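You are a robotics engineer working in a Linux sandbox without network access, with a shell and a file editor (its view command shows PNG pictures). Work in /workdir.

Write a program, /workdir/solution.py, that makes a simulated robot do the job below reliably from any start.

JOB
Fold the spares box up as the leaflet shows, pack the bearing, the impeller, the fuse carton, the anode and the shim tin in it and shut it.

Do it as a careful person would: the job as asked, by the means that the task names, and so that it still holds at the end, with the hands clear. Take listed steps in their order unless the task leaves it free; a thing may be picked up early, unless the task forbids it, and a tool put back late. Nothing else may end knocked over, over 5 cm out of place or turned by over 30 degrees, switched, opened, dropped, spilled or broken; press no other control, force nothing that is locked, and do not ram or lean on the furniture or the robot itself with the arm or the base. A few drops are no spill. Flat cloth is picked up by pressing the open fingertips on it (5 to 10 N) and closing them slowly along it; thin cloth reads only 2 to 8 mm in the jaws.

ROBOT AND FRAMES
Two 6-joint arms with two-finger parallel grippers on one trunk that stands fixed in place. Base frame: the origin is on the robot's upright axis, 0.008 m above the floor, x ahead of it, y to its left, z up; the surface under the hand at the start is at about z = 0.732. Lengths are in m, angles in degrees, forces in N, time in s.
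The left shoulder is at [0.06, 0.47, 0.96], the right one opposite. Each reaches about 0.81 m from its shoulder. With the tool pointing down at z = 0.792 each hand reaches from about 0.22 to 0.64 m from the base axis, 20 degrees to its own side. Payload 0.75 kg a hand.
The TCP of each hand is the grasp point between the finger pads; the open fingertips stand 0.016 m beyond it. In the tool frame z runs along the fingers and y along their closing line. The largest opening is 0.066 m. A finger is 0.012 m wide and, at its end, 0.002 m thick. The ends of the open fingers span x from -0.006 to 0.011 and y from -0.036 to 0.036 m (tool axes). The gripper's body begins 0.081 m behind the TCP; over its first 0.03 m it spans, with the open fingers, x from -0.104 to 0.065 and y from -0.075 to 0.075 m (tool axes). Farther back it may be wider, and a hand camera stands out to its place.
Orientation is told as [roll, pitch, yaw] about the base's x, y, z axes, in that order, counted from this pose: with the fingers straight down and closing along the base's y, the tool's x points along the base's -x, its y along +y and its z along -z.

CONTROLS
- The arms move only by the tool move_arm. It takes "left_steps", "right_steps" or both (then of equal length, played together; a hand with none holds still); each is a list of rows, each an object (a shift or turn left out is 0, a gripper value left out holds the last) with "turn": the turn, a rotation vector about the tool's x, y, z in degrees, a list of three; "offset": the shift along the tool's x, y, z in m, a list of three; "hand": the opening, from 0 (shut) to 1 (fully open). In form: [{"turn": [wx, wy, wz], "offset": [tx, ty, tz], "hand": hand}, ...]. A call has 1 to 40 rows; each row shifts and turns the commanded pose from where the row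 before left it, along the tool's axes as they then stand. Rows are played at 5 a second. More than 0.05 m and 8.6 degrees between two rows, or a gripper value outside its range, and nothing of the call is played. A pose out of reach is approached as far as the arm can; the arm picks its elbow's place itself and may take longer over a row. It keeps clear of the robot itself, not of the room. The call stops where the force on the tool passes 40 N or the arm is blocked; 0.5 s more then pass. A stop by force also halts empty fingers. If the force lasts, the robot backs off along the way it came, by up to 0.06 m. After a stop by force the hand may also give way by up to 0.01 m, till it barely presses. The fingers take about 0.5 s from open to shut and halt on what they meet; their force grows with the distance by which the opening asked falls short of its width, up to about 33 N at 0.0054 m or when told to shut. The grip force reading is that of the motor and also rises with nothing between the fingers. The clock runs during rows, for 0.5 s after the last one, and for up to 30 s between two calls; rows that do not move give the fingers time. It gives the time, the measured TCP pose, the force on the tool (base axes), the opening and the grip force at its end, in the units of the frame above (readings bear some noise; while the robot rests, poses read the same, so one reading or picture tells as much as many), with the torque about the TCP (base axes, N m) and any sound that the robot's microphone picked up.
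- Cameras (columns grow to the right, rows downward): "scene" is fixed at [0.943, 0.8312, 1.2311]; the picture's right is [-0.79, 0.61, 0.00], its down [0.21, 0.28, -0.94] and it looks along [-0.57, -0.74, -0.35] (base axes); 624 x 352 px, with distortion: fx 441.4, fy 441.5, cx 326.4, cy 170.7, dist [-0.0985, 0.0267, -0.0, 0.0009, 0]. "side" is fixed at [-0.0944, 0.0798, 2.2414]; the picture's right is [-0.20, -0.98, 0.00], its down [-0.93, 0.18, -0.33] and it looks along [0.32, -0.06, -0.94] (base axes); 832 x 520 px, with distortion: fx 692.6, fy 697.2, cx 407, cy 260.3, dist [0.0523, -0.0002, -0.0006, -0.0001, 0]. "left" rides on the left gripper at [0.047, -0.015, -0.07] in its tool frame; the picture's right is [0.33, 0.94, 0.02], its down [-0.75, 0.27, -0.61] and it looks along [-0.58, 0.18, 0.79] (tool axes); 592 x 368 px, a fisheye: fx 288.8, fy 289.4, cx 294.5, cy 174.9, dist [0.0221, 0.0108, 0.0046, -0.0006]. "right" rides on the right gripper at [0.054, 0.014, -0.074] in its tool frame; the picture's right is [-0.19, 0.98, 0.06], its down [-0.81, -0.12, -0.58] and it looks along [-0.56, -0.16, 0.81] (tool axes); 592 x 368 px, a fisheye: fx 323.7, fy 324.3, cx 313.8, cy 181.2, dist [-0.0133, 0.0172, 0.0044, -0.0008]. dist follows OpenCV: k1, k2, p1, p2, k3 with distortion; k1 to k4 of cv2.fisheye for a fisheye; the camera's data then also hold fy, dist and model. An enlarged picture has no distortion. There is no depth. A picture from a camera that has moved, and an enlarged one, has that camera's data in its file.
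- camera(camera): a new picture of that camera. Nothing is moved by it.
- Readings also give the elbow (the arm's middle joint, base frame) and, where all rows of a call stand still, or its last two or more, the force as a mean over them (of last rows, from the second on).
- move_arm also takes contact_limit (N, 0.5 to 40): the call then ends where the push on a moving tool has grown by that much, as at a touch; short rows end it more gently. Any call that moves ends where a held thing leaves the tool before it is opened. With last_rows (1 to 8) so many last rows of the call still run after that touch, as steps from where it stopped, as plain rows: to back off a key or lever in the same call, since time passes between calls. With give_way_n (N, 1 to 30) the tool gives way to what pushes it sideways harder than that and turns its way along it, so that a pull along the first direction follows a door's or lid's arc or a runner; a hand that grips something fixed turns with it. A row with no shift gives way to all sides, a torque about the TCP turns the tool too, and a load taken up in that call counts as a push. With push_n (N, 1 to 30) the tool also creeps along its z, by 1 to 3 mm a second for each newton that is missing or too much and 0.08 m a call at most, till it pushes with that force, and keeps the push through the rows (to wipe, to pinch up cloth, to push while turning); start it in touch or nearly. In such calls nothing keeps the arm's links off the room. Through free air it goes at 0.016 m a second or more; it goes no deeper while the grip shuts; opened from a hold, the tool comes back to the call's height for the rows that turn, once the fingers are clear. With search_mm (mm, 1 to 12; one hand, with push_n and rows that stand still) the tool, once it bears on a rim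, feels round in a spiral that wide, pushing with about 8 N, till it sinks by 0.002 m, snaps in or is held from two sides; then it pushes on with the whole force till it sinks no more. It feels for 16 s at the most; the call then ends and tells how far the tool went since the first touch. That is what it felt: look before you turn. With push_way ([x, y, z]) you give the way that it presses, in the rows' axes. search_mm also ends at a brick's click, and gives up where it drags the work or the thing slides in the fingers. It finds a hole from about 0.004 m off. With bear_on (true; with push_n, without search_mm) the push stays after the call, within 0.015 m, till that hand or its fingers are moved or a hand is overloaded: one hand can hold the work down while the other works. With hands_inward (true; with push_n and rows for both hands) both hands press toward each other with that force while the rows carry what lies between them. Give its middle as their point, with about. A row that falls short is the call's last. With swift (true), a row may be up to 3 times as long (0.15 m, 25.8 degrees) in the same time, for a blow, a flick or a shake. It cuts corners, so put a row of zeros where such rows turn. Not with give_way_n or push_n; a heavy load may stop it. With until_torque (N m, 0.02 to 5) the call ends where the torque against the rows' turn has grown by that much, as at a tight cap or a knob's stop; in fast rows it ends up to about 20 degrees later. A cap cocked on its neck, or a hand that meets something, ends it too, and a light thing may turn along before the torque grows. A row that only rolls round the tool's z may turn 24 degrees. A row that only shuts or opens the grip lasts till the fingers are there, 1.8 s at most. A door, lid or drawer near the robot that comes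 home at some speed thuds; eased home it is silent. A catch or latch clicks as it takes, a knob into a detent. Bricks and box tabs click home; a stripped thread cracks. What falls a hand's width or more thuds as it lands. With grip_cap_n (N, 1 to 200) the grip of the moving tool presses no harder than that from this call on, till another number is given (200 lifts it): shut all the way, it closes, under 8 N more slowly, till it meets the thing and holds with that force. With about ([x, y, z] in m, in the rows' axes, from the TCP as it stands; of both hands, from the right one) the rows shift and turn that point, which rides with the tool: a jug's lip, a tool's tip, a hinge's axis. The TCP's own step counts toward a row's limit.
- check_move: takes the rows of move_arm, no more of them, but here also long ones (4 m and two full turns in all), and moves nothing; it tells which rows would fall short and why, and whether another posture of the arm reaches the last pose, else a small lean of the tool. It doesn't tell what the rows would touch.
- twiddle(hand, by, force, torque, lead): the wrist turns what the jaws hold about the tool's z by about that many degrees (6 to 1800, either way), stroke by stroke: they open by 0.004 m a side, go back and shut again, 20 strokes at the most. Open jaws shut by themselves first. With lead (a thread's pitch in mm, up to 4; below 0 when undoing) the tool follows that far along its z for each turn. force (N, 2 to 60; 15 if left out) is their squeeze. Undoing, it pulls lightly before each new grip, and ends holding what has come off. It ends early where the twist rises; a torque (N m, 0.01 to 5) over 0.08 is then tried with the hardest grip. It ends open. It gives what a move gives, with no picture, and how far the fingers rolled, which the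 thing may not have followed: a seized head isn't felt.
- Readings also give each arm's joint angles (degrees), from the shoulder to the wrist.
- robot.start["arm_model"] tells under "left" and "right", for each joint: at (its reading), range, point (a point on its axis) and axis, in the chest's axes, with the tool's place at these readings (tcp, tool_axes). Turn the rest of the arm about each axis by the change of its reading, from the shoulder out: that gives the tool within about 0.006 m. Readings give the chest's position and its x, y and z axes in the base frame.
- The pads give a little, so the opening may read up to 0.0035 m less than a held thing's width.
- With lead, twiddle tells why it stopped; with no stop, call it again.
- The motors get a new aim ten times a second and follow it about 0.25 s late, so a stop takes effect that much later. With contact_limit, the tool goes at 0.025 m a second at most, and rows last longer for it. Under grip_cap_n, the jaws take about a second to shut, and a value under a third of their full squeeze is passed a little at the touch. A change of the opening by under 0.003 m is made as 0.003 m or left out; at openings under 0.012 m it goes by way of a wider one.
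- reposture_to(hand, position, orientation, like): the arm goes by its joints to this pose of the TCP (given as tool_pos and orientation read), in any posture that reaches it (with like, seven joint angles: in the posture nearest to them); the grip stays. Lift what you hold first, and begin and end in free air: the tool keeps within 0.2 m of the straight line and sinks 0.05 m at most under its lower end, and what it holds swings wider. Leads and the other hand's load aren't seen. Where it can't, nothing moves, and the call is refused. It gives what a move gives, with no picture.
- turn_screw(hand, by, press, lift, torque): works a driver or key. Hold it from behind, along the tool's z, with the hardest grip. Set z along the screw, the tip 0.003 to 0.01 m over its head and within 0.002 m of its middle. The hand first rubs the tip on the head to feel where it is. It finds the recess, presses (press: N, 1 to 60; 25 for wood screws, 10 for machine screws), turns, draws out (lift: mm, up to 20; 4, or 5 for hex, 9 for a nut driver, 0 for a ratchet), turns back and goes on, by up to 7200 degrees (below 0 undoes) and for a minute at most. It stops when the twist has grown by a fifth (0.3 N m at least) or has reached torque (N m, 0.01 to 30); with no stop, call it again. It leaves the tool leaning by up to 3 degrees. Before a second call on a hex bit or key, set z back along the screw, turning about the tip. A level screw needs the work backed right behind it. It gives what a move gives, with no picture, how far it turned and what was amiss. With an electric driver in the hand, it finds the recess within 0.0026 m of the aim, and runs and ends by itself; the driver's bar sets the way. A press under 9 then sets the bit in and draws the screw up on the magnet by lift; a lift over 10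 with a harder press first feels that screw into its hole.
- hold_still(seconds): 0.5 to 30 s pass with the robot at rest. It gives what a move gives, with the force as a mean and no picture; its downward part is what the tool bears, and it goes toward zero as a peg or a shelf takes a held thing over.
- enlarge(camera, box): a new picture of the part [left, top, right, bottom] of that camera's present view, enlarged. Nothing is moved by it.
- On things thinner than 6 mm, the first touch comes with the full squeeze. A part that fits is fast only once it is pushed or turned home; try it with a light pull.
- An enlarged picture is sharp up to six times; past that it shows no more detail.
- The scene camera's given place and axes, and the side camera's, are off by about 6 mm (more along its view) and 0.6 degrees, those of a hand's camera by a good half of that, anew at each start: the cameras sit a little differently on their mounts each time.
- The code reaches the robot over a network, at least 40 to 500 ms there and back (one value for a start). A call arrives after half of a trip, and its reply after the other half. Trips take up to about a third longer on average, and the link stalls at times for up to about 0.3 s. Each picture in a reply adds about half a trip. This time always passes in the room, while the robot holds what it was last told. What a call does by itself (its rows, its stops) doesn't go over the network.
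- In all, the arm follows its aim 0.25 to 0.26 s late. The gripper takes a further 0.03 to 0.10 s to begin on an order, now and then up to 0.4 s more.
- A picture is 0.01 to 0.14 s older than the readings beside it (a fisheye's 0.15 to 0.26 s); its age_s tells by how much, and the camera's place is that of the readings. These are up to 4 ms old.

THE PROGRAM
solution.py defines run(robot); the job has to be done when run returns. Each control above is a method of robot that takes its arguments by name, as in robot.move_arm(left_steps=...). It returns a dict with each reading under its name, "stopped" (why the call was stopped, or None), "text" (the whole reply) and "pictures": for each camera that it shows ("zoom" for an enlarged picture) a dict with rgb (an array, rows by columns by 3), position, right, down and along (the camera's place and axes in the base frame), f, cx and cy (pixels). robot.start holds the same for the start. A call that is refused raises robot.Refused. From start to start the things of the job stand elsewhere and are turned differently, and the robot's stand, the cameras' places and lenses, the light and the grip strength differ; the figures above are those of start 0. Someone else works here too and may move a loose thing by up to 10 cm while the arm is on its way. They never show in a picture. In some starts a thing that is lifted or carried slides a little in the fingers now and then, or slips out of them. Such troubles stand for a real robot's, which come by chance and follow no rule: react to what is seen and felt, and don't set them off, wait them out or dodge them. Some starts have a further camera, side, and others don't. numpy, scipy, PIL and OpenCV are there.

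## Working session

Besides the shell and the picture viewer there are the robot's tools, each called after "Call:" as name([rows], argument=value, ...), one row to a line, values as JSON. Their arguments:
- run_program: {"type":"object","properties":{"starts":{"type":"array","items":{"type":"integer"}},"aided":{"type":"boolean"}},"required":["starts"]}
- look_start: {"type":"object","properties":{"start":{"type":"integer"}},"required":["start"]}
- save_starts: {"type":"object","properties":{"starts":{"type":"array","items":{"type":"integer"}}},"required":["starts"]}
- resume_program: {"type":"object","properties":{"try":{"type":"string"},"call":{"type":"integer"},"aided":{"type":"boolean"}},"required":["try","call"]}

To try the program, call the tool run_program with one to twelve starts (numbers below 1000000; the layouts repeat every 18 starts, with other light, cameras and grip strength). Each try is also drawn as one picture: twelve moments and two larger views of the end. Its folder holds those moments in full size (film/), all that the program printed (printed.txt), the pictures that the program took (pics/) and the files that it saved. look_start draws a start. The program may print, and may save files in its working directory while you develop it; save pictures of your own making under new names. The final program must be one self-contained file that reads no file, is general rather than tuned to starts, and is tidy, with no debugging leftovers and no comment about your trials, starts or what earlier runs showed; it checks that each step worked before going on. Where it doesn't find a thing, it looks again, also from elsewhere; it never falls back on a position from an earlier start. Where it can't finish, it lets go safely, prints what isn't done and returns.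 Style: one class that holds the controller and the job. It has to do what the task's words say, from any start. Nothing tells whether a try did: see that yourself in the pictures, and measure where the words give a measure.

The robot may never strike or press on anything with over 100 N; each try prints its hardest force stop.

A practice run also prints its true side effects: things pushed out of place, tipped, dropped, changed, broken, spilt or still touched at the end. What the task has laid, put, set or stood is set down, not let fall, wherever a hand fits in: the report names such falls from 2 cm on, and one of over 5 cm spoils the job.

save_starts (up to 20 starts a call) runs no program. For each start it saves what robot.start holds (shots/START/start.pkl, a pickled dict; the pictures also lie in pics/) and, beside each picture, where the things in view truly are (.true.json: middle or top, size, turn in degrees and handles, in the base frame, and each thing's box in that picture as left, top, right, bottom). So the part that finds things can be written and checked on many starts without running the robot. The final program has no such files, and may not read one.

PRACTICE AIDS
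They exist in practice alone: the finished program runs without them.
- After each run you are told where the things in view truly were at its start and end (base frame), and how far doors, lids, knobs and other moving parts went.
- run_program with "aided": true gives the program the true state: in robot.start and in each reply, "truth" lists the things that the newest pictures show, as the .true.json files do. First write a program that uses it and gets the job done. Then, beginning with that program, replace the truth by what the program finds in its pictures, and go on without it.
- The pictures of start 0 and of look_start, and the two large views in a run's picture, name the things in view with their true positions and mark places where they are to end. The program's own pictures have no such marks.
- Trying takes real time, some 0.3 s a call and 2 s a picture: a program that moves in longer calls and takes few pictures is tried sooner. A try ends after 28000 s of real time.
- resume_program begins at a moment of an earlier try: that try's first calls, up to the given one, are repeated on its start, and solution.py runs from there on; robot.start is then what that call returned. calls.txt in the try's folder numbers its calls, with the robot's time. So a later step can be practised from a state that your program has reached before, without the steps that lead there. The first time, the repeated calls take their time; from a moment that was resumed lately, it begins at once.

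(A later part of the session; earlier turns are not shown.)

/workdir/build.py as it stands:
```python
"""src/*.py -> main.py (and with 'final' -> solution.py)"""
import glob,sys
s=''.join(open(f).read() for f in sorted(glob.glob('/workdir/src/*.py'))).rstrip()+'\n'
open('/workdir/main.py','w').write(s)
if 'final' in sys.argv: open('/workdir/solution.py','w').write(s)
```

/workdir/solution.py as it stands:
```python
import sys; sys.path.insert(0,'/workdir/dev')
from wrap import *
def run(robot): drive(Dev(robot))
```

```bash
cd /workdir && cat src/b_motion.py; cat dev/wrap.py
```

```text
class SparesBox:
    """The controller and the job. A step that goes wrong raises RuntimeError."""

    def __init__(self, robot):
        self.robot, self.reply = robot, robot.start
        self.aim, self.sent = {}, {}  # joint angles meant, and joint angles commanded for them
        self.way = {hand: np.zeros(6) for hand in HANDS}  # the way each joint moved last
        self.trim = {hand: 0 for hand in HANDS}  # extra shoulder command of a pressing hand
        self.adrift = set(HANDS)  # hands whose commanded pose is known only roughly
        self.zero = {hand: np.zeros(6) for hand in HANDS}  # true joint angles less their readings
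        self.mount = {hand: np.eye(4) for hand in HANDS}  # true place of each camera in its given one
        self.stand = {hand: np.eye(4) for hand in HANDS}  # takes each arm from its given place to its true one
        self.lenses, self.colours = {}, {}  # a sample picture of each camera, and the tints it sees
        self.random = np.random.default_rng(0)
        self.busy = None  # a hand that has to stay where it is, though it neither grips nor presses
        self.box, self.leaflet, self.table, self.spares = None, None, None, {}
        self.packed, self.load = {}, None  # places of spares in the box's frame, and the spare in the jaws
        self.angles = dict.fromkeys(PANELS, 0.)

    # ------------------------------------------------------------ moving

    def call(self, name, **arguments):
        reply = getattr(self.robot, name)(**arguments)
        if "left_tool_pos" in reply:
            self.reply = reply
        return reply

    def opening(self, hand):
        return 1000 * self.reply[hand + "_opening"]

    def read_pose(self, hand):
        roll, pitch, heading = self.reply[hand + "_orientation"]
        place = 1000 * np.array(self.reply[hand + "_tool_pos"])
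        return at(*place) @ rz(heading) @ ry(pitch) @ rx(roll) @ ry(180) @ TCP_TO_HAND

    def true_joints(self, hand):
        return joints(hand, self.read_pose(hand)) + self.zero[hand]

    def postures(self, hand, poses):
        """Joint angles for poses of the base frame."""
        return joints(hand, inv(self.stand[hand]) @ poses)

    def reached(self, hand):
        return inv(self.box) @ self.stand[hand] @ forward(hand, self.true_joints(hand))

    def aimed(self, hand):
        return inv(self.box) @ self.stand[hand] @ forward(hand, self.aim[hand])

    def command(self, hand, q):
        return q - self.zero[hand] - lag(hand, q, self.way[hand]) + [0, self.trim[hand], 0, 0, 0, 0]

    def anchor(self, hand, q):
        """Give the arm an absolute command in free air, since rows only tell changes."""
        tcp = forward(hand, q) @ inv(TCP_TO_HAND)
        orientation = Rotation.from_matrix((tcp @ ry(180))[:3, :3]).as_euler("xyz", degrees=True)
        self.call("reposture_to", hand=hand, position=(tcp[:3, 3] / 1000).tolist(), orientation=orientation.tolist(),
                  like=np.insert(q * JOINT_SIGN[hand], 2, 0).tolist())
        self.sent[hand], self.way[hand] = q, np.zeros(6)
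        self.aim[hand] = q + self.zero[hand] + lag(hand, q, self.way[hand])
        self.adrift.discard(hand)

    def rows_to(self, hand, command, opening):
        whole = to_vector(inv(forward(hand, self.sent[hand])) @ forward(hand, command))
        count = 1 + int(max(norm(whole[:3]) / 45, norm(whole[3:]) / 8))
        tcps = forward(hand, np.linspace(self.sent[hand], command, count + 1)) @ inv(TCP_TO_HAND)
        self.sent[hand] = command
        grip = {} if opening is None else {"hand": float(np.clip(opening / JAWS, 0, 1))}
        return [{"offset": (v[:3] / 1000).tolist(), "turn": v[3:].tolist(), **grip}
                for v in to_vector(inv(tcps[:-1]) @ tcps[1:])]

    def play(self, hand, path, openings=None, **options):
        """Move through joint angles, a row each, with commands that allow for the joints' lag."""
        waiting = []
        for q, opening in zip(path, np.broadcast_to(openings, len(path))):
            change = q - self.aim[hand]
            way = np.where(np.abs(change) > .01, np.sign(change), self.way[hand])
            if self.trim[hand]:
                way[1] = 1
            reverses = way[1] != self.way[hand][1] and abs(change[1]) > .17
            self.way[hand] = way
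            if reverses:
                waiting.append((self.command(hand, self.aim[hand]), opening))
            waiting.append((self.command(hand, q), opening))
            self.aim[hand] = q
        while waiting:
            rows, owners = [], []
            for index, (command, opening) in enumerate(waiting):
                if len(rows) > 34:
                    break
                rows += self.rows_to(hand, command, opening)
                owners += [index] * (len(rows) - len(owners))
            reply = self.call("move_arm", **{hand + "_steps": rows}, **options)
            stopped = reply["stopped"] or "out of reach" in reply["text"] and f"the {hand} hand does not reach"
            if not stopped:
                waiting = waiting[owners[-1] + 1:]
                continue
            # A stop resets the commands of both hands to where they are.
            for each in HANDS:
                self.sent[each] = joints(each, self.read_pose(each))
                self.adrift.add(each)
            if self.load or "left the tool" not in stopped:
                self.aim[hand], self.trim[hand] = self.true_joints(hand), 0
                raise RuntimeError(stopped)
            self.play(OTHER[hand], [self.aim[OTHER[hand]]])
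            row = next((int(word) for word in stopped.split() if word.isdigit()), 1)
            waiting = waiting[owners[min(max(row, 1), len(owners)) - 1]:]

    def go(self, hand, poses, openings=None, step=12, **options):
        """Move in straight lines through poses of the box frame; a list of openings goes with the poses."""
        poses = np.reshape(poses, (-1, 4, 4))
        last, path, marks = self.aimed(hand), [], [0]
        for pose in poses:
            change = to_vector(inv(last) @ pose)
            count = int(max(1, np.ceil(norm(change[:3]) / step - .01), np.ceil(norm(change[3:]) / 6.5)))
            path += [last @ from_vector(change * (i + 1) / count) for i in range(count)]
            marks.append(len(path))
            last = pose
        if np.ndim(openings):
            openings = np.interp(np.arange(len(path)) + 1, marks, np.r_[self.opening(hand), openings])
        path = self.postures(hand, self.box @ np.array(path))
        if self.joint_room(hand, path).min() < -18 or np.abs(np.diff([self.aim[hand], *path], axis=0)).max() > 60:
            raise RuntimeError(f"the {hand} hand does not reach")
        self.play(hand, path, openings, **options)

    def grip(self, hand, opening, force=200):
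        self.play(hand, [self.aim[hand]], opening, grip_cap_n=force)
        return self.opening(hand)

    def give(self, hand):
        """Degrees by which the shoulder yields to a newton under the fingertips."""
        return norm((forward(hand, self.aim[hand])[:3, 3] - SHOULDER[hand])[:2]) / SHOULDER_STIFFNESS

    def deflection(self, hand):
        """How far each joint is from where it would rest in free air."""
        return joints(hand, self.read_pose(hand)) - self.sent[hand] - lag(hand, self.aim[hand], self.way[hand])

    def set_press(self, hand, force):
        """Press down by the shoulder alone from the next move on; a lower Cartesian aim would drag the card."""
        self.trim[hand] = force * self.give(hand) + .3 if force else 0

    def press(self, hand, force):
        self.set_press(hand, force)
        for _ in range(4):
            self.play(hand, [self.aim[hand]])
            missing = force * self.give(hand) + self.deflection(hand)[1]
            if missing < .17:
                return
            self.trim[hand] += 1.15 * missing
        raise RuntimeError(f"the {hand} hand finds nothing to press on")

    def rise(self, hand, height, opening=None):
        self.set_press(hand, 0)
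        pose = self.aimed(hand)
        if pose[2, 3] < height - 8:
            self.go(hand, at(z=height - pose[2, 3]) @ pose, opening, step=20)

    # ------------------------------------------------------------ planning

    def joint_room(self, hand, q):
        read = q - self.zero[hand]
        return 3 * np.minimum(read - JOINT_LOW, JOINT_HIGH - read).min(-1)

    def scene_distance(self, points):
        """Distance from the leaflet, the stand behind it, and the ribs of the wall at the top's right end."""
        width, height = LEAFLET_SIZE
        local = apply(inv(self.leaflet), points)
        return np.min([beyond(apply(ry(-LEAFLET_LEAN), local), (0, -width / 2, -20), (200, width / 2, height)),
                       beyond(local, *REAR_STAND), local[..., 1] - self.table[0, 1] - RIB_DEPTH], 0)

    def room(self, hand, q, opening=JAWS, alone=True, off_box=False, loaded=False):
        """Least margin of the arm at these joint angles: to its limits, the robot, the top and what stands there."""
        given, radii = balls(hand, q, opening, loaded)
        centres = apply(self.stand[hand], given)
        height = centres[..., 2] - self.box[2, 3]
        commanded, _ = balls(hand, q - self.zero[hand], opening, loaded)
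        gaps = [beyond(centres, *PLATE) - 4, beyond(commanded, *PLATE) - 18,
                np.maximum(norm((commanded - SHOULDER[hand])[..., :2]) - TURRET[0], commanded[..., 2] - TURRET[1]),
                np.where(np.arange(len(radii)) < 8, np.inf, height)]
        if self.leaflet is not None:
            gaps.append(self.scene_distance(centres))
        for place in [*self.spares.values(), *(self.box @ slot for slot in self.packed.values() if off_box)]:
            gaps.append(np.maximum(norm(centres[..., :2] - place[:2, 3]) - 28, height - 21))
        if off_box:
            gaps.append(box_distance(apply(inv(self.box), centres), self.angles, PIECES[1:]))
        margin = np.minimum((np.min(gaps, 0) - radii).min(-1), self.joint_room(hand, q))
        return margin if alone else np.minimum(margin, self.gap_to_other(hand, given, radii) - 10)

    def gap_to_other(self, hand, centres, radii):
        others, sizes = balls(OTHER[hand], self.aim[OTHER[hand]], self.opening(OTHER[hand]))
        return ((norm(centres[..., None, :] - others) - sizes).min(-1) - radii).min(-1)

    def margins(self, hand, paths, boxes, opening=JAWS, **context):
        """Least margin of each path (choices, poses) with the box at each place."""
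        q = self.postures(hand, boxes[..., None, None, :, :] @ paths)
        wraps = np.abs(np.diff(q, axis=-2)).max((-1, -2), initial=0) > 150
        return np.minimum(self.room(hand, q, opening, **context).min(-1), 25) - 100 * wraps

    def merits(self, hand, paths, boxes, opening=JAWS, **context):
        return self.margins(hand, paths, boxes, opening, **context) - np.linspace(0, 5, len(paths))

    def choose(self, hand, paths, opening=JAWS):
        """The variant of a stroke that leaves the arm the most room; the other hand makes way if it is free."""
        other = OTHER[hand]
        free = not self.trim[other] and self.busy != other and self.opening(other) > 15
        merits = self.merits(hand, paths, self.box, opening, alone=free)
        require(merits.max() > -10, f"there is no room for the {hand} hand")
        path = paths[merits.argmax()]
        if free and self.gap_to_other(hand, *balls(hand, self.postures(hand, self.box @ path), JAWS)).min() < 45:
            self.park(other)
        return path

    def choose_hand(self, paths):
        hand = max(HANDS[::-1], key=lambda each: self.merits(each, paths, self.box).max())
        return hand, self.choose(hand, paths)

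    def travel(self, hand, pose, opening=JAWS):
        """Go to a pose of the box frame by the shortest route through free air; an opening of None keeps the grip."""
        self.set_press(hand, 0)
        start, end = self.box @ self.aimed(hand), self.box @ pose
        routes = []
        for lift in (0, 25, 55, 95, 145, 200):
            high_start, high_end = (at(z=max(start[2, 3], end[2, 3]) + lift - each[2, 3]) @ each for each in (start, end))
            for via in ([high_start], [high_end], [high_start, high_end], [high_start, HOME[hand], high_end]):
                stops = self.postures(hand, np.array([start, *via, end]))
                path = np.vstack([np.linspace(a, b, 1 + int(np.ceil(norm((b - a) * [2, 2, 1.5, 1, 1, 1]) / 7)))[1:]
                                  for a, b in zip(stops, stops[1:])] + [stops[-1:]])
                margin = self.room(hand, path, max(opening or 0, self.opening(hand)), alone=False, off_box=True,
                                   loaded=opening is None)
                margin = np.minimum(margin, forward(hand, path)[:, 2, 3] - self.box[2, 3] - 15)
                routes.append((len(path) + (np.maximum(22 - margin, 0) ** 2).sum() / 10, path))
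        if hand in self.adrift or np.abs(self.deflection(hand) / [.5, 1.3, .9, 1, 1, 1]).max() > 1:
            with suppress(self.robot.Refused):
                self.anchor(hand, self.sent[hand])
        self.play(hand, min(routes, key=lambda route: route[0])[1], opening)

    def park(self, hand):
        if norm(forward(hand, self.aim[hand])[:3, 3] - HOME[hand][:3, 3]) > 30:
            self.travel(hand, inv(self.box) @ HOME[hand])

"""dev subclass: truth logging, checkpoints"""
import sys,pickle,time,traceback; sys.path.insert(0,'/workdir')
from main import *
import main
from PIL import Image
np.set_printoptions(suppress=True,linewidth=200,precision=1)
TN={'left side':'near side','right side':'far side','left front ear':'near front ear','right front ear':'far front ear','left back ear':'near back ear','right back ear':'far back ear','left lid wing':'near wing','right lid wing':'far wing','lid flap':'flap'}
short=lambda n:''.join(w[0] for w in n.split()) if n not in('far wing','near wing','flap') else {'far wing':'fW','near wing':'nW','flap':'fl'}[n]
class Dev(SparesBox):
    def __init__(s,robot,resume=None):
        super().__init__(robot); s.n=0; s.true={}; s.tt={}; s.cams=robot.start['pictures']
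        if resume: s.__dict__.update(pickle.load(open(resume,'rb')))
        s.pics=[]; s.shots=[]; s.t0=time.time(); s.logf=open('log.txt','w'); s.eat(robot.start)
    def log(s,*a): print(*a,file=s.logf,flush=True)
    def eat(s,r):
        s.fresh={}
        for t in r.get('truth') or []:
            s.tt[t['name']]=t
            if 'now' in t: n=t['name'][11:]; s.true[TN.get(n,n)]=s.fresh[TN.get(n,n)]=t['now']
    def err(s):
        t=s.tt.get('spares box')
        if t is None or s.box is None: return ''
        e=apply(inv(s.box),[1000*np.array(t['centre'])])[0]
        return f"@{e[0]:.0f},{e[1]:.0f},{e[2]:.0f},{t['yaw']-yaw(s.box):.0f}"+(f" tilt{t['tilt']}" if t['tilt'] else '')
    def call(s,name,**kw):
        old=dict(s.true); r=super().call(name,**kw); s.n+=1; s.eat(r)
        if name in('move_arm','reposture_to'):
            h=LEFT if 'left_steps' in kw or kw.get('hand')==LEFT else RIGHT
            fs=[f.name for f in traceback.extract_stack() if f.filename.endswith(('main.py','solution.py')) and f.name not in('call','play','run','attempt','<lambda>','work','go','<genexpr>')]
            extra=[l[:150] for l in r['text'].split('\n') if not l.startswith(('left_','right_','left joints','right joints','time_s','chest','head pan','stops so far')) and l.strip() and 'stopped: None' not in l]
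            ch=' '.join(f"{short(k)}{v:.0f}" for k,v in s.fresh.items() if abs(v-old.get(k,0))>=1.5)
            s.log(s.n,h[0],'/'.join(fs[-2:]),s.reached(h)[:3,3].round().astype(int),f"w{s.opening(h):.0f} N{r[h+'_grip_force']:.0f} P{-s.deflection(h)[1]/s.give(h):.0f}" if name=='move_arm' else 'w0 N0 P0',ch,s.err(),*extra)
        return r
    def load_offset(s,*a):
        v=super().load_offset(*a); s.log(f'OFF {v:.0f}'); return v
    def snap(s,h):
        p=super().snap(h); p.update(n=s.n,true=dict(s.true),tt=dict(s.tt),box=s.box,angles=dict(s.angles)); s.pics.append(p); return p
    def true_box(s):
        P=[];W=[]
        for n,p in(('back wall',(0,81.7)),('front wall',(0,-81.8)),('left side',(-96.6,0)),('right side',(96.6,0))):
            t=s.tt.get('spares box '+n)
            if TN.get(n,n) in s.fresh: P.append(p); W.append(t['pivot'][:2])
        t=s.tt['spares box']; P=np.c_[P+[(0,0)],np.zeros(len(P)+1)]; W=1000*np.array(W+[t['centre'][:2]])
        x=least_squares(lambda x:np.r_[(apply(at(x[0],x[1])@rz(x[2]),P)[:,:2]-W).ravel(),x[2]-t['yaw']],[0,0,0]).x
        return at(x[0],x[1],s.box[2,3])@rz(x[2])
    def sync(s):
        if not s.tt: return
        s.call('hold_still',seconds=.5); s.box=getattr(s,'corr',np.eye(4))@s.true_box(); s.angles.update({k:v for k,v in s.true.items() if k in PANELS})
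    def old(s,f):
        d=pickle.load(open(f,'rb')); s.box=d['B'].copy(); s.box[:3,3]*=1000; s.adrift=set(); s.n=d['n']; s.cams=d['cams']
        for h in HANDS:
            for k in('zero','aim','sent'): getattr(s,k)[h]=np.degrees(d[k][h])
            s.way[h]=d['way'][h]; s.trim[h]=np.degrees(d['trim'][h][1]); s.backlash[h]=np.zeros(6)
    def zoom(s,p=(0,50,40),half=220,cam='scene'):
        c=s.cams[cam]; P=np.array([c['right'],c['down'],c['along']])@(apply(s.box,[p])[0]-1000*np.array(c['position'])); u,v=c['cx']+c['f']*P[0]/P[2],c['cy']+c['f']*P[1]/P[2]; H,W=c['rgb'].shape[:2]; a=half/P[2]*c['f']
        s.show(s.call('enlarge',camera=cam,box=[int(max(0,u-a)),int(max(0,v-a*H/W)),int(min(W,u+a)),int(min(H,v+a*H/W))])['pictures']['zoom']['rgb'])
    def show(s,im):
        s.shots.append(cv2.resize(im,(592,368))); sheet(s.shots,'sheet.png')
    def mark(s,name):
        pickle.dump({k:v for k,v in s.__dict__.items() if k not in('robot','pics','logf','pictures','shots')},open(name+'.pkl','wb'))
        if name=='end': pickle.dump([{k:v for k,v in p.items() if k not in('card','top','clear')} for p in s.pics],open('pics.pkl','wb'))
        s.log('MARK',name,s.n,f"t={s.reply['time_s']:.0f} real={time.time()-s.t0:.0f}")
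    def report(s,e): s.log('FAIL',s.i,e); print(s.i,str(e)[:45]); s.zoom()
    def spare(s,n): t=s.tt[n]; return s.corr@at(*1000*np.array(t['centre'][:2]),s.box[2,3]-1.5)@rz(t['yaw'])
    def seek(s,names,*a):
        if s.tt and not hasattr(s,'corr'): s.call('hold_still',seconds=.5); s.corr=s.box@inv(s.true_box())
        n=len(s.pics); r=super().seek(names,*a); s.log('SEEK',r,len(s.pics)-n,list(s.spares)); return r
    def detect(s,p,n):
        sc,pl=super().detect(p,n)
        if sc>.55 or s.i: s.log(f"DET {n} {sc:.2f}",(inv(s.spare(n))@pl)[:2,3].round() if n in s.tt else '',f"pic{p['n']}")
        return sc,pl
    def estimate(s,P,exp):
        P[0].update(exp=dict(exp),count=len(P)); t=time.time(); q=super().estimate(P,exp); e=to_vector(inv(s.corr@s.true_box())@s.box)[[0,1,5]].round().astype(int) if s.tt else ''
        s.log(f'{s.n} LOOK q{q:.2f} {time.time()-t:.0f}s',e,' '.join(f"{short(n)}{s.angles[n]:.0f}/{s.true.get(n,0):.0f}" for n in PANELS if n in exp or abs(s.angles[n]-s.true.get(n,s.angles[n]))>10)); return q
def drive(s,first=0,last=99):
    try:
        for s.i,(task,*step) in list(enumerate(s.steps()))[first:last]:
            if not s.attempt(*step): print('gave up'); return
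            s.mark(f's{s.i}')
        if last>19: s.let_go(); s.park(RIGHT); s.park(LEFT); print('DONE')
    except Exception: s.log(traceback.format_exc()); print(traceback.format_exc()[-200:])
    finally: s.mark('end')
def load(run,k,name):
    """offline: state + pictures"""
    import glob,os
    d=glob.glob(f'/workdir/runs/{run:03d}_start{k}')[0]; s=Dev.__new__(Dev); s.__dict__.update(pickle.load(open(f'{d}/{name}.pkl','rb'))); s.logf=sys.stdout; s.__dict__.setdefault('stand',{h:np.eye(4) for h in HANDS})
    s.pics=pickle.load(open(d+'/pics.pkl','rb')); s.dir=d; s.table=None if run<62 else s.table; s.random=np.random.default_rng(0); s.lenses={h:s.label(next(p for p in s.pics if p['hand']==h)) for h in HANDS if any(p['hand']==h for p in s.pics)}; return s
def overlay(s,p,box=None,angles=None):
    im=p['rgb'].copy(); view=inv(s.camera(p))@(s.box if box is None else box)
    for c in prisms(view,s.angles if angles is None else angles):
        c=c[len(c)//2:]; pts=np.linspace(c,np.roll(c,-1,0),8,axis=1).reshape(-1,3); cv2.polylines(im,[(project(p,pts)*8).astype('i4')],True,(0,0,255),1,cv2.LINE_AA,3)
    if 'edges' in p:
        for e,c in zip(p['edges'],((255,0,0),(0,255,0))):
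            for u,v in project(p,e[:,0]).round().astype(int): im[max(v-1,0):v+1,max(u-1,0):u+1]=c
    if s.leaflet is not None:
        c=apply(inv(s.camera(p))@s.leaflet@ry(30),[(0,-210,0),(0,210,0),(0,210,300),(0,-210,300)]); pts=np.linspace(c,np.roll(c,-1,0),20,axis=1).reshape(-1,3); cv2.polylines(im,[(project(p,pts)*8).astype('i4')],True,(255,0,255),1,cv2.LINE_AA,3)
    return im
def sheet(ims,name='/tmp/m.png',n=3,scale=1):
    ims=[cv2.resize(i,None,fx=scale,fy=scale,interpolation=cv2.INTER_AREA) for i in ims]; ims+=[ims[0]*0]*(-len(ims)%n)
    Image.fromarray(np.vstack([np.hstack(ims[k:k+n]) for k in range(0,len(ims),n)])).save(name)
SURV={0:60,3:60,8:60,9:60,**{k:61 for k in(1,2,4,5,6,7,10,11,12)}}
def surv(k):
    s=load(SURV[k],k,'s0'); s.all=s.pics; s.pics=[p for p in s.pics if p['n']<=s.n]; return s
def why(s,h,paths,o=JAWS,box=None):
    """per variant: worst pose and limiting term"""
    for v in paths:
        q=s.postures(h,(s.box if box is None else box)@v); g,r=balls(h,q,o); c=apply(s.stand[h],g); cm=balls(h,q-s.zero[h],o)[0]; z=c[...,2]-s.box[2,3]; rd=q-s.zero[h]
        T={'plate':beyond(cm,*PLATE)-18-r,'turret':np.maximum(norm((cm-SHOULDER[h])[...,:2])-TURRET[0],cm[...,2]-TURRET[1])-r,'top':np.where(np.arange(len(r))<8,999,z)-r,'scene':s.scene_distance(c)-r,'joint':3*np.minimum(rd-JOINT_LOW,JOINT_HIGH-rd),'other':s.gap_to_other(h,g,r)[:,None]-10,'wrap':150-np.abs(np.diff(q,axis=0))}
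        T.update({n:np.maximum(norm(c[...,:2]-p[:2,3])-28,z-21)-r for n,p in s.spares.items()})
        print(' '.join(f"{k}{tuple(int(i) for i in np.unravel_index(a.argmin(),a.shape))}={a.min():.0f}" for k,a in T.items() if a.min()<8) or 'ok',end=' | ')
    print()
```

```bash
cd /workdir && cat src/c_see.py src/d_look.py
```

```text
    # ------------------------------------------------------------ seeing

    def snap(self, hand):
        """A picture of the hand's camera, with what is needed to place it."""
        picture = dict(self.call("camera", camera=hand)["pictures"][hand])
        u, _, v = np.linalg.svd(np.column_stack([picture["right"], picture["down"], picture["along"]]))
        given = at(*1000 * np.array(picture["position"]))
        given[:3, :3] = u @ v
        pose = self.read_pose(hand)
        picture.update(hand=hand, q=joints(hand, pose), opening=self.opening(hand), seat=inv(pose) @ given)
        return picture

    def camera(self, picture):
        hand = picture["hand"]
        return self.stand[hand] @ forward(hand, picture["q"] + self.zero[hand]) @ picture["seat"] @ self.mount[hand]

    def fingers(self, picture):
        """Mask of the hand's own fingers."""
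        mask = np.zeros(picture["rgb"].shape[:2], "u1")
        for g in SIDES:
            corners = (FINGER_HULL + [0, picture["opening"] / 2, 0]) * [1, g, 1]
            corners = np.linspace(corners[:, None], corners[None], 5).reshape(-1, 3)
            pixels = project(picture, apply(inv(picture["seat"] @ self.mount[picture["hand"]]), corners))
            cv2.fillConvexPoly(mask, cv2.convexHull(pixels.round().astype("i4")), 1)
        return grow(mask, 7)

    @staticmethod
    def tints(picture):
        """Smoothed picture, its redness (against green) and its warmth (red against blue)."""
        smooth = cv2.GaussianBlur(picture["rgb"].astype("f4"), (0, 0), .8) + 4
        return smooth, np.log(smooth[..., 0] / smooth[..., 1]), np.log(smooth[..., 0] / smooth[..., 2])

    def learn_colours(self, picture):
        """How the top and the card look to this camera: the two tints that fill the work area."""
        smooth, redness, warmth = self.tints(picture)
        rows, columns = np.nonzero(~self.fingers(picture) & (smooth.max(2) > 50))
        x, y, _ = on_plane(self.camera(picture), rays(picture, np.c_[columns, rows]), self.box[2, 3]).T
        near = (x > 200) & (x < 480) & (np.abs(y) < 400)
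        rows, columns = rows[near], columns[near]
        red = redness[rows, columns]
        top, card = np.percentile(red, [10, 90])
        for _ in range(5):
            is_card = red > (top + card) / 2
            top, card = np.median(red[~is_card]), np.median(red[is_card])
        self.colours[picture["hand"]] = top, card, np.median(warmth[rows, columns][is_card])

    def label(self, picture):
        """Add masks of card and top to a picture, and two sets of edges: the box's outline and that of its dark, steep panels."""
        smooth, redness, warmth = self.tints(picture)
        top_red, card_red, card_warmth = self.colours[picture["hand"]]
        share, clear = (redness - top_red) / (card_red - top_red), ~self.fingers(picture)
        card = grow(shrink(clear & (share > .6) & (warmth > .6 * card_warmth) & (smooth[..., 0] > 42), 3), 3)
        _, parts, sizes, _ = cv2.connectedComponentsWithStats(card.astype("u1"))
        card &= sizes[parts, cv2.CC_STAT_AREA] > min(3500, card.sum() / 4)
        top = clear & (share < .3) & (smooth[..., 1] > 30) & (smooth[..., 0] < 240)
        outline = trace(picture, card & ~shrink(card, 3) & grow(shrink(top, 9), 17) & shrink(clear, 9),
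                        smooth[..., 0] - .7 * np.exp(top_red) * smooth[..., 1])
        if self.table is not None:
            places = apply(inv(self.leaflet), on_plane(self.camera(picture), outline[:, 0], self.box[2, 3]))
            outline = outline[(places[:, :2] > self.table[0] + (12, 30)).all(1)]
        light = cv2.medianBlur(cv2.morphologyEx(picture["rgb"][..., 1], cv2.MORPH_OPEN, np.ones((5, 5))), 5)
        steps = cv2.Canny((80 * np.log(light / 16 + 1)).astype("u1"), 25, 50, L2gradient=True) > 0
        shades = trace(picture, steps & shrink(grow(card, 5), 13), -light.astype("f4"))
        picture.update(card=card, top=top, clear=clear, edges=(outline, shades))
        return picture

    def from_above(self, picture, image, points):
        return sample(picture, image, apply(inv(self.camera(picture)), points))

    def search(self, evidence, template, angles, cell):
        """Where a template, drawn for each angle, best matches a map of the top."""
        xs, ys = np.arange(-250, 1200, cell), np.arange(-800, 800, cell)
        seen = evidence(np.stack(np.broadcast_arrays(xs, ys[:, None], self.box[2, 3]), -1)).astype("f4")
        half = 390 // cell
        offsets = cell * np.arange(-half, half + 1)
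        drawn = template(np.stack(np.broadcast_arrays(offsets, offsets[:, None], 0), -1)).astype("f4")
        matches = []
        for angle in angles:
            turned = cv2.warpAffine(drawn, cv2.getRotationMatrix2D((half, half), -angle, 1), drawn.shape)
            score = cv2.matchTemplate(seen, turned, cv2.TM_CCORR) / np.abs(drawn).sum()
            row, column = np.unravel_index(score.argmax(), score.shape)
            matches.append((score.max(), at(xs[column + half], ys[row + half], self.box[2, 3]) @ rz(angle)))
        return max(matches, key=lambda match: match[0])

    def search_blank(self, pictures):
        def evidence(points):
            return np.clip(sum(self.from_above(p, p["card"] * 1. - p["top"], points) for p in pictures), -1, 1)

        def template(points):
            distance = box_distance(points, {})
            return 2. * (distance < 0) - (distance < 40)

        return self.search(evidence, template, range(-60, 61, 3), 5)[1]

    def locate_camera(self, picture, blank):
        """Fit the camera's pose over the flat blank; tells whether the outline matched."""
        guess, spread = inv(blank) @ self.camera(picture), np.array([20, 20, 20, 4, 4, 4])
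        x, slopes, misses = fit_outline([picture], lambda v: ([inv(guess @ from_vector(v))], {}), spread)
        doubt = 2 * inv(slopes.T @ slopes + np.diag(.1 / spread ** 2)) + np.diag([.4, .4, .4, .15, .15, .15]) ** 2
        picture.update(over_blank=guess @ from_vector(x), weight=np.linalg.cholesky(inv(doubt)).T)
        return len(misses) > 80 and np.mean(np.abs(misses) < 1) > .8

    def fingertips(self, pictures):
        """Rays to the corners of the open fingertips, which stay dark in all pictures of one camera."""
        first = pictures[0]
        light = np.percentile([picture["rgb"].max(2) for picture in pictures], 70, axis=0)
        corners = []
        for g, corner in zip(SIDES, TIP_CORNERS):
            tip, inner = project(first, apply(inv(first["seat"]), [corner, (12, 38 * g, 5)]))
            left, top = tip.round().astype(int) - 35
            patch = light[top:top + 70, left:left + 70]
            dark = np.argwhere(patch < np.mean(np.percentile(patch, [2, 70])))[:, ::-1] + [left, top]
            corners.append(dark[np.argsort(dark @ (inner - tip))[:14]].mean(0))
        return rays(first, corners)

    def calibrate(self, pictures, tips=()):
        """Joint offsets, the places of the arms and their cameras, and that of the blank, from located pictures of it."""
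        spread = np.array([1, .5, .5, 3, 2, 2, 4, 4, 4, .45, .45, .45, 3, 3, 2, .4, .4, .1])
        height = self.box[2, 3]

        def misses(x):
            self.box = at(*x[:3]) @ rz(x[3])
            parts = [[(x[2] - height) / 10], x[4:]]
            for hand, v in zip(HANDS, x[4:].reshape(2, -1) * spread):
                self.zero[hand], self.mount[hand] = v[:6], from_vector(v[6:12])
                self.stand[hand] = at(*SHOULDER[hand]) @ from_vector(v[12:]) @ inv(at(*SHOULDER[hand]))
            parts += [p["weight"] @ to_vector(inv(self.box @ p["over_blank"]) @ self.camera(p)) for p in pictures]
            for hand, sights in zip(HANDS, tips):
                corners = apply(inv(self.lenses[hand]["seat"] @ self.mount[hand]), TIP_CORNERS)
                parts.append((corners - sights * norm(corners)[:, None]).ravel() / .8)
            return np.concatenate(parts)

        fit = least_squares(misses, np.r_[self.box[:3, 3], yaw(self.box), np.zeros(36)], loss="soft_l1", f_scale=2,
                            x_scale=np.r_[5, 5, 5, np.ones(37)], max_nfev=30, ftol=1e-4)
        return np.median(np.abs(misses(fit.x)[37:]))

    def calibration_poses(self, hand, taken, count):
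        """Views of the blank whose postures differ most from each other and from those taken."""
        random, n = self.random, 3000
        turned = tool(0, 0, 0, random.uniform(-35, 25, n), random.uniform(-15, 50, n) * (1 if hand == LEFT else -1),
                      random.uniform(-180, 180, n))
        poses = at(random.uniform(-150, 150, n), random.uniform(-220, 280, n), random.uniform(50, 130, n)) @ turned
        corners = np.vstack(prisms(np.eye(4), {}))
        corners = corners[(np.abs(corners[:, 0]) > 125) | (corners[:, 1] < -184) | (corners[:, 1] > 300)]
        corners = corners[apply(self.box, corners)[:, 0] > PLATE[1, 0] + 20]
        in_view = sample(taken[0], taken[0]["clear"], apply(inv(poses @ taken[0]["seat"]), corners))
        both_sides = np.minimum(in_view @ (corners[:, 0] > 0), in_view @ (corners[:, 0] < 0))
        q = self.postures(hand, self.box @ poses)
        good = (self.room(hand, q, alone=False) > 30) & ((self.box @ poses @ taken[0]["seat"])[:, 0, 3] > 220)
        shown = in_view.sum(1) + 2 * np.minimum(both_sides, 8)
        good &= shown >= np.percentile(shown[good], 70)
        poses, q = poses[good], q[good] * [2.5, 2, 1.5, 1, 1, .6]
        known, picks = [p["q"] * [2.5, 2, 1.5, 1, 1, .6] for p in taken], []
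        for _ in range(min(count, len(q))):
            picks.append(norm(q[:, None] - np.array(known)).min(1).argmax())
            known.append(q[picks[-1]])
        return poses[sorted(picks, key=lambda i: q[i, 5])]

    def find_leaflet(self, pictures):
        """The leaflet's foot: the front edge of the strip of the top that paper hides from every view."""
        def evidence(points):
            papers = []
            for p in pictures:
                blue = self.tints(p)[0][..., 2]
                papers.append(p["clear"] & ~p["top"] & ~p["card"] & (blue > 1.2 * np.median(blue[p["top"]])))
            hidden = sum(self.from_above(p, paper, points) for p, paper in zip(pictures, papers))
            bare = sum(self.from_above(p, shrink(p["top"], 3), points) for p in pictures)
            return (hidden - 3 * bare) / (hidden + 3 * bare + .5)

        def template(points):
            depth, along = points[..., 0], np.abs(points[..., 1]) - LEAFLET_SIZE[0] / 2
            return np.where((depth > 0) & (along < 0), 1, -1) * (np.abs(depth) < 15) * (along < 40)

        score, foot = self.search(evidence, template, np.arange(-45, 60.), 3)
        return foot if score > .25 else None

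    def find_table(self, pictures):
        """Least and greatest x and y, in the leaflet's frame, of the part of the top that has been seen."""
        grid = np.stack(np.broadcast_arrays(np.arange(-500, 200, 5), np.arange(-800, 800, 5)[:, None], 0), -1)
        votes = sum(self.from_above(p, p["top"] * 2. - p["clear"], apply(self.leaflet, grid)) for p in pictures)
        return np.percentile(grid[grow(shrink(votes > 0, 9), 9)][:, :2], [.5, 99.5], axis=0)

    def find_furniture(self, pictures):
        self.leaflet = self.find_leaflet(pictures)
        require(self.leaflet is not None, "the leaflet is not to be seen")
        self.table = self.find_table(pictures)

    def survey(self):
        """Find the blank and the leaflet, and calibrate both arms on the blank's outline."""
        self.box = at(z=732)
        for hand in HANDS:
            self.anchor(hand, joints(hand, HOME[hand]))
        pictures, located = [], []
        for hand, g in ((LEFT, 1), (RIGHT, -1)):
            own = []
            for x, y, heading in ((420, 330, 0), (400, 110, -10), (260, 80, 0), (280, 330, -25)):
                self.travel(hand, inv(self.box) @ tool(x, g * y, 1000, 0, g * 8, g * heading))
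                own.append(self.snap(hand))
            self.learn_colours(own[2])
            blank = self.search_blank([self.label(picture) for picture in own])
            located += [picture for picture in own if self.locate_camera(picture, blank)]
            pictures += own
            self.lenses[hand] = own[0]
        if len({picture["hand"] for picture in located}) < 2:
            raise RuntimeError("the blank is not to be seen")
        self.box = blank
        self.calibrate(located)
        self.find_furniture(pictures)
        for hand in HANDS:
            for pose in self.calibration_poses(hand, [p for p in pictures if p["hand"] == hand], 9):
                self.travel(hand, pose)
                pictures.append(self.label(self.snap(hand)))
                if self.locate_camera(pictures[-1], self.box):
                    located.append(pictures[-1])
            self.park(hand)
            self.calibrate(located)
        located = [picture for picture in pictures if self.locate_camera(picture, self.box)]
        tips = [self.fingertips([picture for picture in pictures if picture["hand"] == hand]) for hand in HANDS]
        require(len(located) > 9 and self.calibrate(located, tips) < 1.5, "the blank's outline does not match")
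        self.find_furniture(pictures)
        self.seek(SPARES, self.box, pictures[:8])


    def view(self, hand, points, direction, distance):
        """A picture of points of the box frame, from as near that direction as the arm easily gets."""
        count, direction = 1500, unit(np.array(direction, float))
        back = unit(direction + self.random.normal(0, np.linspace(.1, .45, count), (3, count)).T)
        target = np.mean(points, 0)
        cameras = (at(*(target + distance * self.random.uniform(.9, 1.2, (count, 1)) * back).T)
                   @ rz(atan2(back[:, 1], back[:, 0])) @ ry(180 + np.degrees(np.arccos(back[:, 2])))
                   @ rz(self.random.uniform(-180, 180, count)) @ rx(self.random.uniform(-16, -4, count)))
        poses = cameras @ inv(self.lenses[hand]["seat"])
        q = self.postures(hand, self.box @ poses)
        margin = np.minimum(self.room(hand, q, alone=False, off_box=True), poses[:, 2, 3] - 25)
        others, sizes = balls(OTHER[hand], self.aim[OTHER[hand]], JAWS)
        sightline = apply(self.box, np.linspace(target, cameras[:, :3, 3], 9, axis=1))
        hidden = np.minimum((norm(sightline[:, :, None] - others) - sizes).min(2), beyond(sightline, *PLATE)).min(1) < 15
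        shown = sample(self.lenses[hand], self.lenses[hand]["clear"], apply(inv(cameras), points)).mean(1)
        costs = (3 * np.maximum(25 - margin, 0) + 60 * norm(back - direction) + 40 * hidden - 90 * shown
                 + .08 * norm(q - self.aim[hand]))
        self.travel(hand, poses[costs.argmin()])
        return self.label(self.snap(hand))

    def fit_box(self, pictures, names, gates):
        """Fit the box's place and these fold angles to pictures; gives the share of the outline that then matches."""
        box, angles, cameras = self.box, self.angles, [self.camera(picture) for picture in pictures]

        def model(x):
            place, changes, errors = np.split(x, [5, 5 + len(names)])
            self.box = box @ at(*place[:2]) @ rz(place[2])
            self.angles = {**angles, **{name: angles[name] + change for name, change in zip(names, changes)}}
            for picture, camera, error in zip(pictures, cameras, errors.reshape(-1, 3)):
                picture["view"] = inv(at(*error) @ camera) @ self.box @ at(z=place[3]) @ rx(place[4])
            return [picture["view"] for picture in pictures], self.angles

        spread = np.r_[8, 8, 3, .4, .1, [2 if name == "wall top" else 4 for name in names], [.2] * 3 * len(pictures)]
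        model(fit_outline(pictures, model, spread, gates)[0])
        misses = np.concatenate([p["f"] * outside(p["edges"][0][:, 0], prisms(p["view"], self.angles)) for p in pictures])
        return np.sum(np.abs(misses) < 4) / (len(misses) + 20)

    def scan_angle(self, pictures, name):
        """The angle of a panel at which it explains the most edge points and covers the least of the bare top."""
        carried = [name]
        for other, (parent, _, _) in PANELS.items():
            carried += [other] * (parent in carried)
        moving = np.isin(STRETCH_PANEL, [list(PANELS).index(each) for each in carried])
        candidates = np.r_[self.angles[name], np.arange(-30 * name.endswith(" ear"), 135, 3)]
        scores = np.r_[25., np.zeros(len(candidates) - 1)]
        for picture in pictures:
            edges, bare = np.vstack(picture["edges"]), shrink(picture["top"], 9)
            fixed = np.vstack([stretches(picture["view"], self.angles, ~moving), apply(picture["view"], TAB_SLOTS)])
            edges = edges[~along(edges, fixed, picture["f"])]
            for index, angle in enumerate(candidates):
                ends = stretches(picture["view"], {**self.angles, name: angle}, moving)
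                scores[index] += along(edges, ends, picture["f"]).sum() - sample(picture, bare, ends[:, 0]).sum() / 2
        return candidates[scores.argmax()]

    def estimate(self, pictures, expected):
        """The box's state that best explains pictures, sought from the expected one, the last one and, at need, others."""
        box, before, fits = self.box, self.angles, []
        for trial in range(40):
            x, y, angle = (trial > 1) * self.random.normal(0, [45, 45, 10])
            self.box, self.angles = box @ at(x, y) @ rz(angle), before if trial % 2 else {**before, **expected}
            self.fit_box(pictures, expected, (40, 14, 5))
            for name in expected:
                self.angles[name] = self.scan_angle(pictures, name)
            fits.append((self.fit_box(pictures, expected, (10, 4, 2)) - .03 * min(trial, 2), self.box, self.angles))
            if fits[-1][0] > .88 - .01 * trial:
                break
        _, self.box, self.angles = max(fits, key=lambda fit: fit[0])
        return self.fit_box(pictures, expected, (2,))

    def look(self, hand, expected=None):
        """Find the box anew, with the angles of the panels that are expected to have changed; gives the pictures."""
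        expected, own = expected or {}, 1 if hand == LEFT else -1
        box, before, pictures = self.box, self.angles, []
        points = stretches(np.eye(4), {**before, **expected})[:, 0]
        points = np.vstack([points[::40], *[points[STRETCH_PANEL == list(PANELS).index(name)][::2]
                                            for name in list(expected)[:1]]])
        for distance, directions in ((240, ((.45, 0), (-.6, .25), (-.1, .9))), (330, ((0, .1), (-.4, .6)))):
            pictures += [self.view(hand, points, (x, own * y, 1), distance) for x, y in directions]
            if self.estimate(pictures, expected) > .6:
                return pictures
            self.box, self.angles = box, before
        raise RuntimeError("the box's outline does not match")

    def on_top(self, points, margin=0):
        """Whether points lie over the open part of the top, in front of the leaflet or beside it."""
        x, y, _ = np.moveaxis(apply(inv(self.leaflet), points), -1, 0)
        depth = np.where(np.abs(y) < LEAFLET_SIZE[0] / 2 + 12 + margin, -12, 260)
        return (x > self.table[0, 0] + margin) & (x < depth - margin) & (y > self.table[0, 1] + margin) & (y < 600 - margin)

    def detect(self, picture, name):
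        """The best match for a spare in a picture: its likeness and its place."""
        logs = np.log(cv2.GaussianBlur(picture["rgb"].astype("f4"), (0, 0), .6) + 15)
        tints = np.dstack([logs[..., 1], logs[..., 0] - logs[..., 1], logs[..., 2] - logs[..., 1]])
        camera = self.camera(picture)
        place, foot = at(*(camera[:2, 3] + 150 * camera[:2, 2]), self.box[2, 3] - 1.5), np.zeros(3)
        for cell, half, angles in ((2.5, 320, range(0, 180, 15)), (1.2, 50, range(-28, 29, 4)), (.7, 44, (-2, 0, 2))):
            offsets = np.arange(-half, half + .1, cell)
            points = apply(place, np.stack(np.broadcast_arrays(offsets, offsets[:, None], SPARE_HEIGHT), -1))
            pixels = project(picture, apply(inv(camera), points)).astype("f4")
            image = cv2.remap(tints, pixels, None, cv2.INTER_LINEAR, borderMode=cv2.BORDER_REPLICATE)
            possible = self.from_above(picture, shrink(picture["clear"], 15), points) * self.on_top(points)
            scores = np.array([likeness(image, name, angle, cell, foot) for angle in angles]) * possible
            index, row, column = np.unravel_index(scores.argmax(), scores.shape)
            place = place @ at(offsets[column], offsets[row]) @ rz(angles[index])
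            eye = (inv(place) @ camera)[:3, 3]
            foot = eye * SPARE_HEIGHT / eye[2]
            if scores.max() < .25:
                break
        return scores.max(), place

    def spot(self, pictures, name):
        """Note where a spare is, if one of the pictures shows it."""
        score, place = max((self.detect(picture, name) for picture in pictures), key=lambda match: match[0])
        if score > .62:
            self.spares[name] = place
        return score > .62

    def seek(self, names, near, pictures=()):
        """Look the top over, beginning near a place, till these spares are found."""
        unseen = apply(self.leaflet, list(product(range(-330, 200, 45), range(-540, 560, 45), [SPARE_HEIGHT])))
        unseen, names = unseen[self.on_top(unseen, 15)], list(names)
        while True:
            names = [name for name in names if not (pictures and self.spot(pictures, name))]
            for picture in pictures:
                eye = self.camera(picture)[:3, 3]
                rings = unseen[:, None] + apply(rz(np.arange(0, 360, 45)), [(35, 0, 0)])[:, 0]
                whole = self.from_above(picture, picture["clear"], rings).min(1) > .5
                unseen = unseen[~whole | (norm((unseen - eye)[:, :2]) > .7 * (eye - unseen)[:, 2])]
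            if not names or not len(unseen):
                return not names
            first = unseen[norm(unseen - near[:3, 3]).argmin()]
            hand = LEFT if first[1] > 0 else RIGHT
            homeward = (SHOULDER[hand] - first) * (1, 1, 0)
            direction = unit(homeward) * np.clip(norm(homeward) / 350 - 1.2, 0, .9) + (0, 0, 1)
            self.park(OTHER[hand])
            patch = apply(inv(self.box), unseen[norm(unseen - first) < 125])
            pictures = [self.view(hand, patch, direction @ self.box[:3, :3], 270)]
            unseen = unseen[norm(unseen - first) > 50]
```

```bash
cd /workdir && python3 build.py && cp dev/full.py solution.py && cat solution.py && cat dev/lg
```

```text
import sys; sys.path.insert(0,'/workdir/dev')
from wrap import *
def run(robot): drive(Dev(robot))
#!/usr/bin/env python3
# lg RUN START [from to] [regex]: compact log; box error only when it changes
import sys,re
a=sys.argv; lo,hi=(int(a[3]),int(a[4])) if len(a)>4 else (0,99999); last=None; n=0
for l in open(f'/workdir/runs/{int(a[1]):03d}_start{a[2]}/log.txt'):
    l=re.sub(r'stops so far: \d+, the hardest at \d+ N','',l); l=re.sub(r'stopped in row.*held.*','(lost)',l); l=re.sub(r' \(\w+ hand\): the force on the tool passed its limit at (\d+ N).*',r' \1',l)
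    l=re.sub(r'(left|right) joints allow.*?(?=stopped|heard|$)','',l); l=re.sub(r'head pan[^]]*\]','',l); l=re.sub(r' +',' ',l).replace('[ ','[').strip(); m=re.match(r'\d+',l); n=int(m[0]) if m else n
    e=re.search(r' @(\S+)',l); moved=False
    if e:
        v=[float(x) for x in e[1].split(',')]; moved=last is None or max(abs(x-y) for x,y in zip(v,last))>1.5
        if moved: last=v
        else: l=l.replace(e[0],'')
    if re.search(r'(travel|anchor|rise) \[[^]]*\] w\d+ N\S+ P\S+$',l) or not lo<=n<=hi: continue
    if len(a)>5 and not re.search(a[5],l): continue
    print(l[:140])
```

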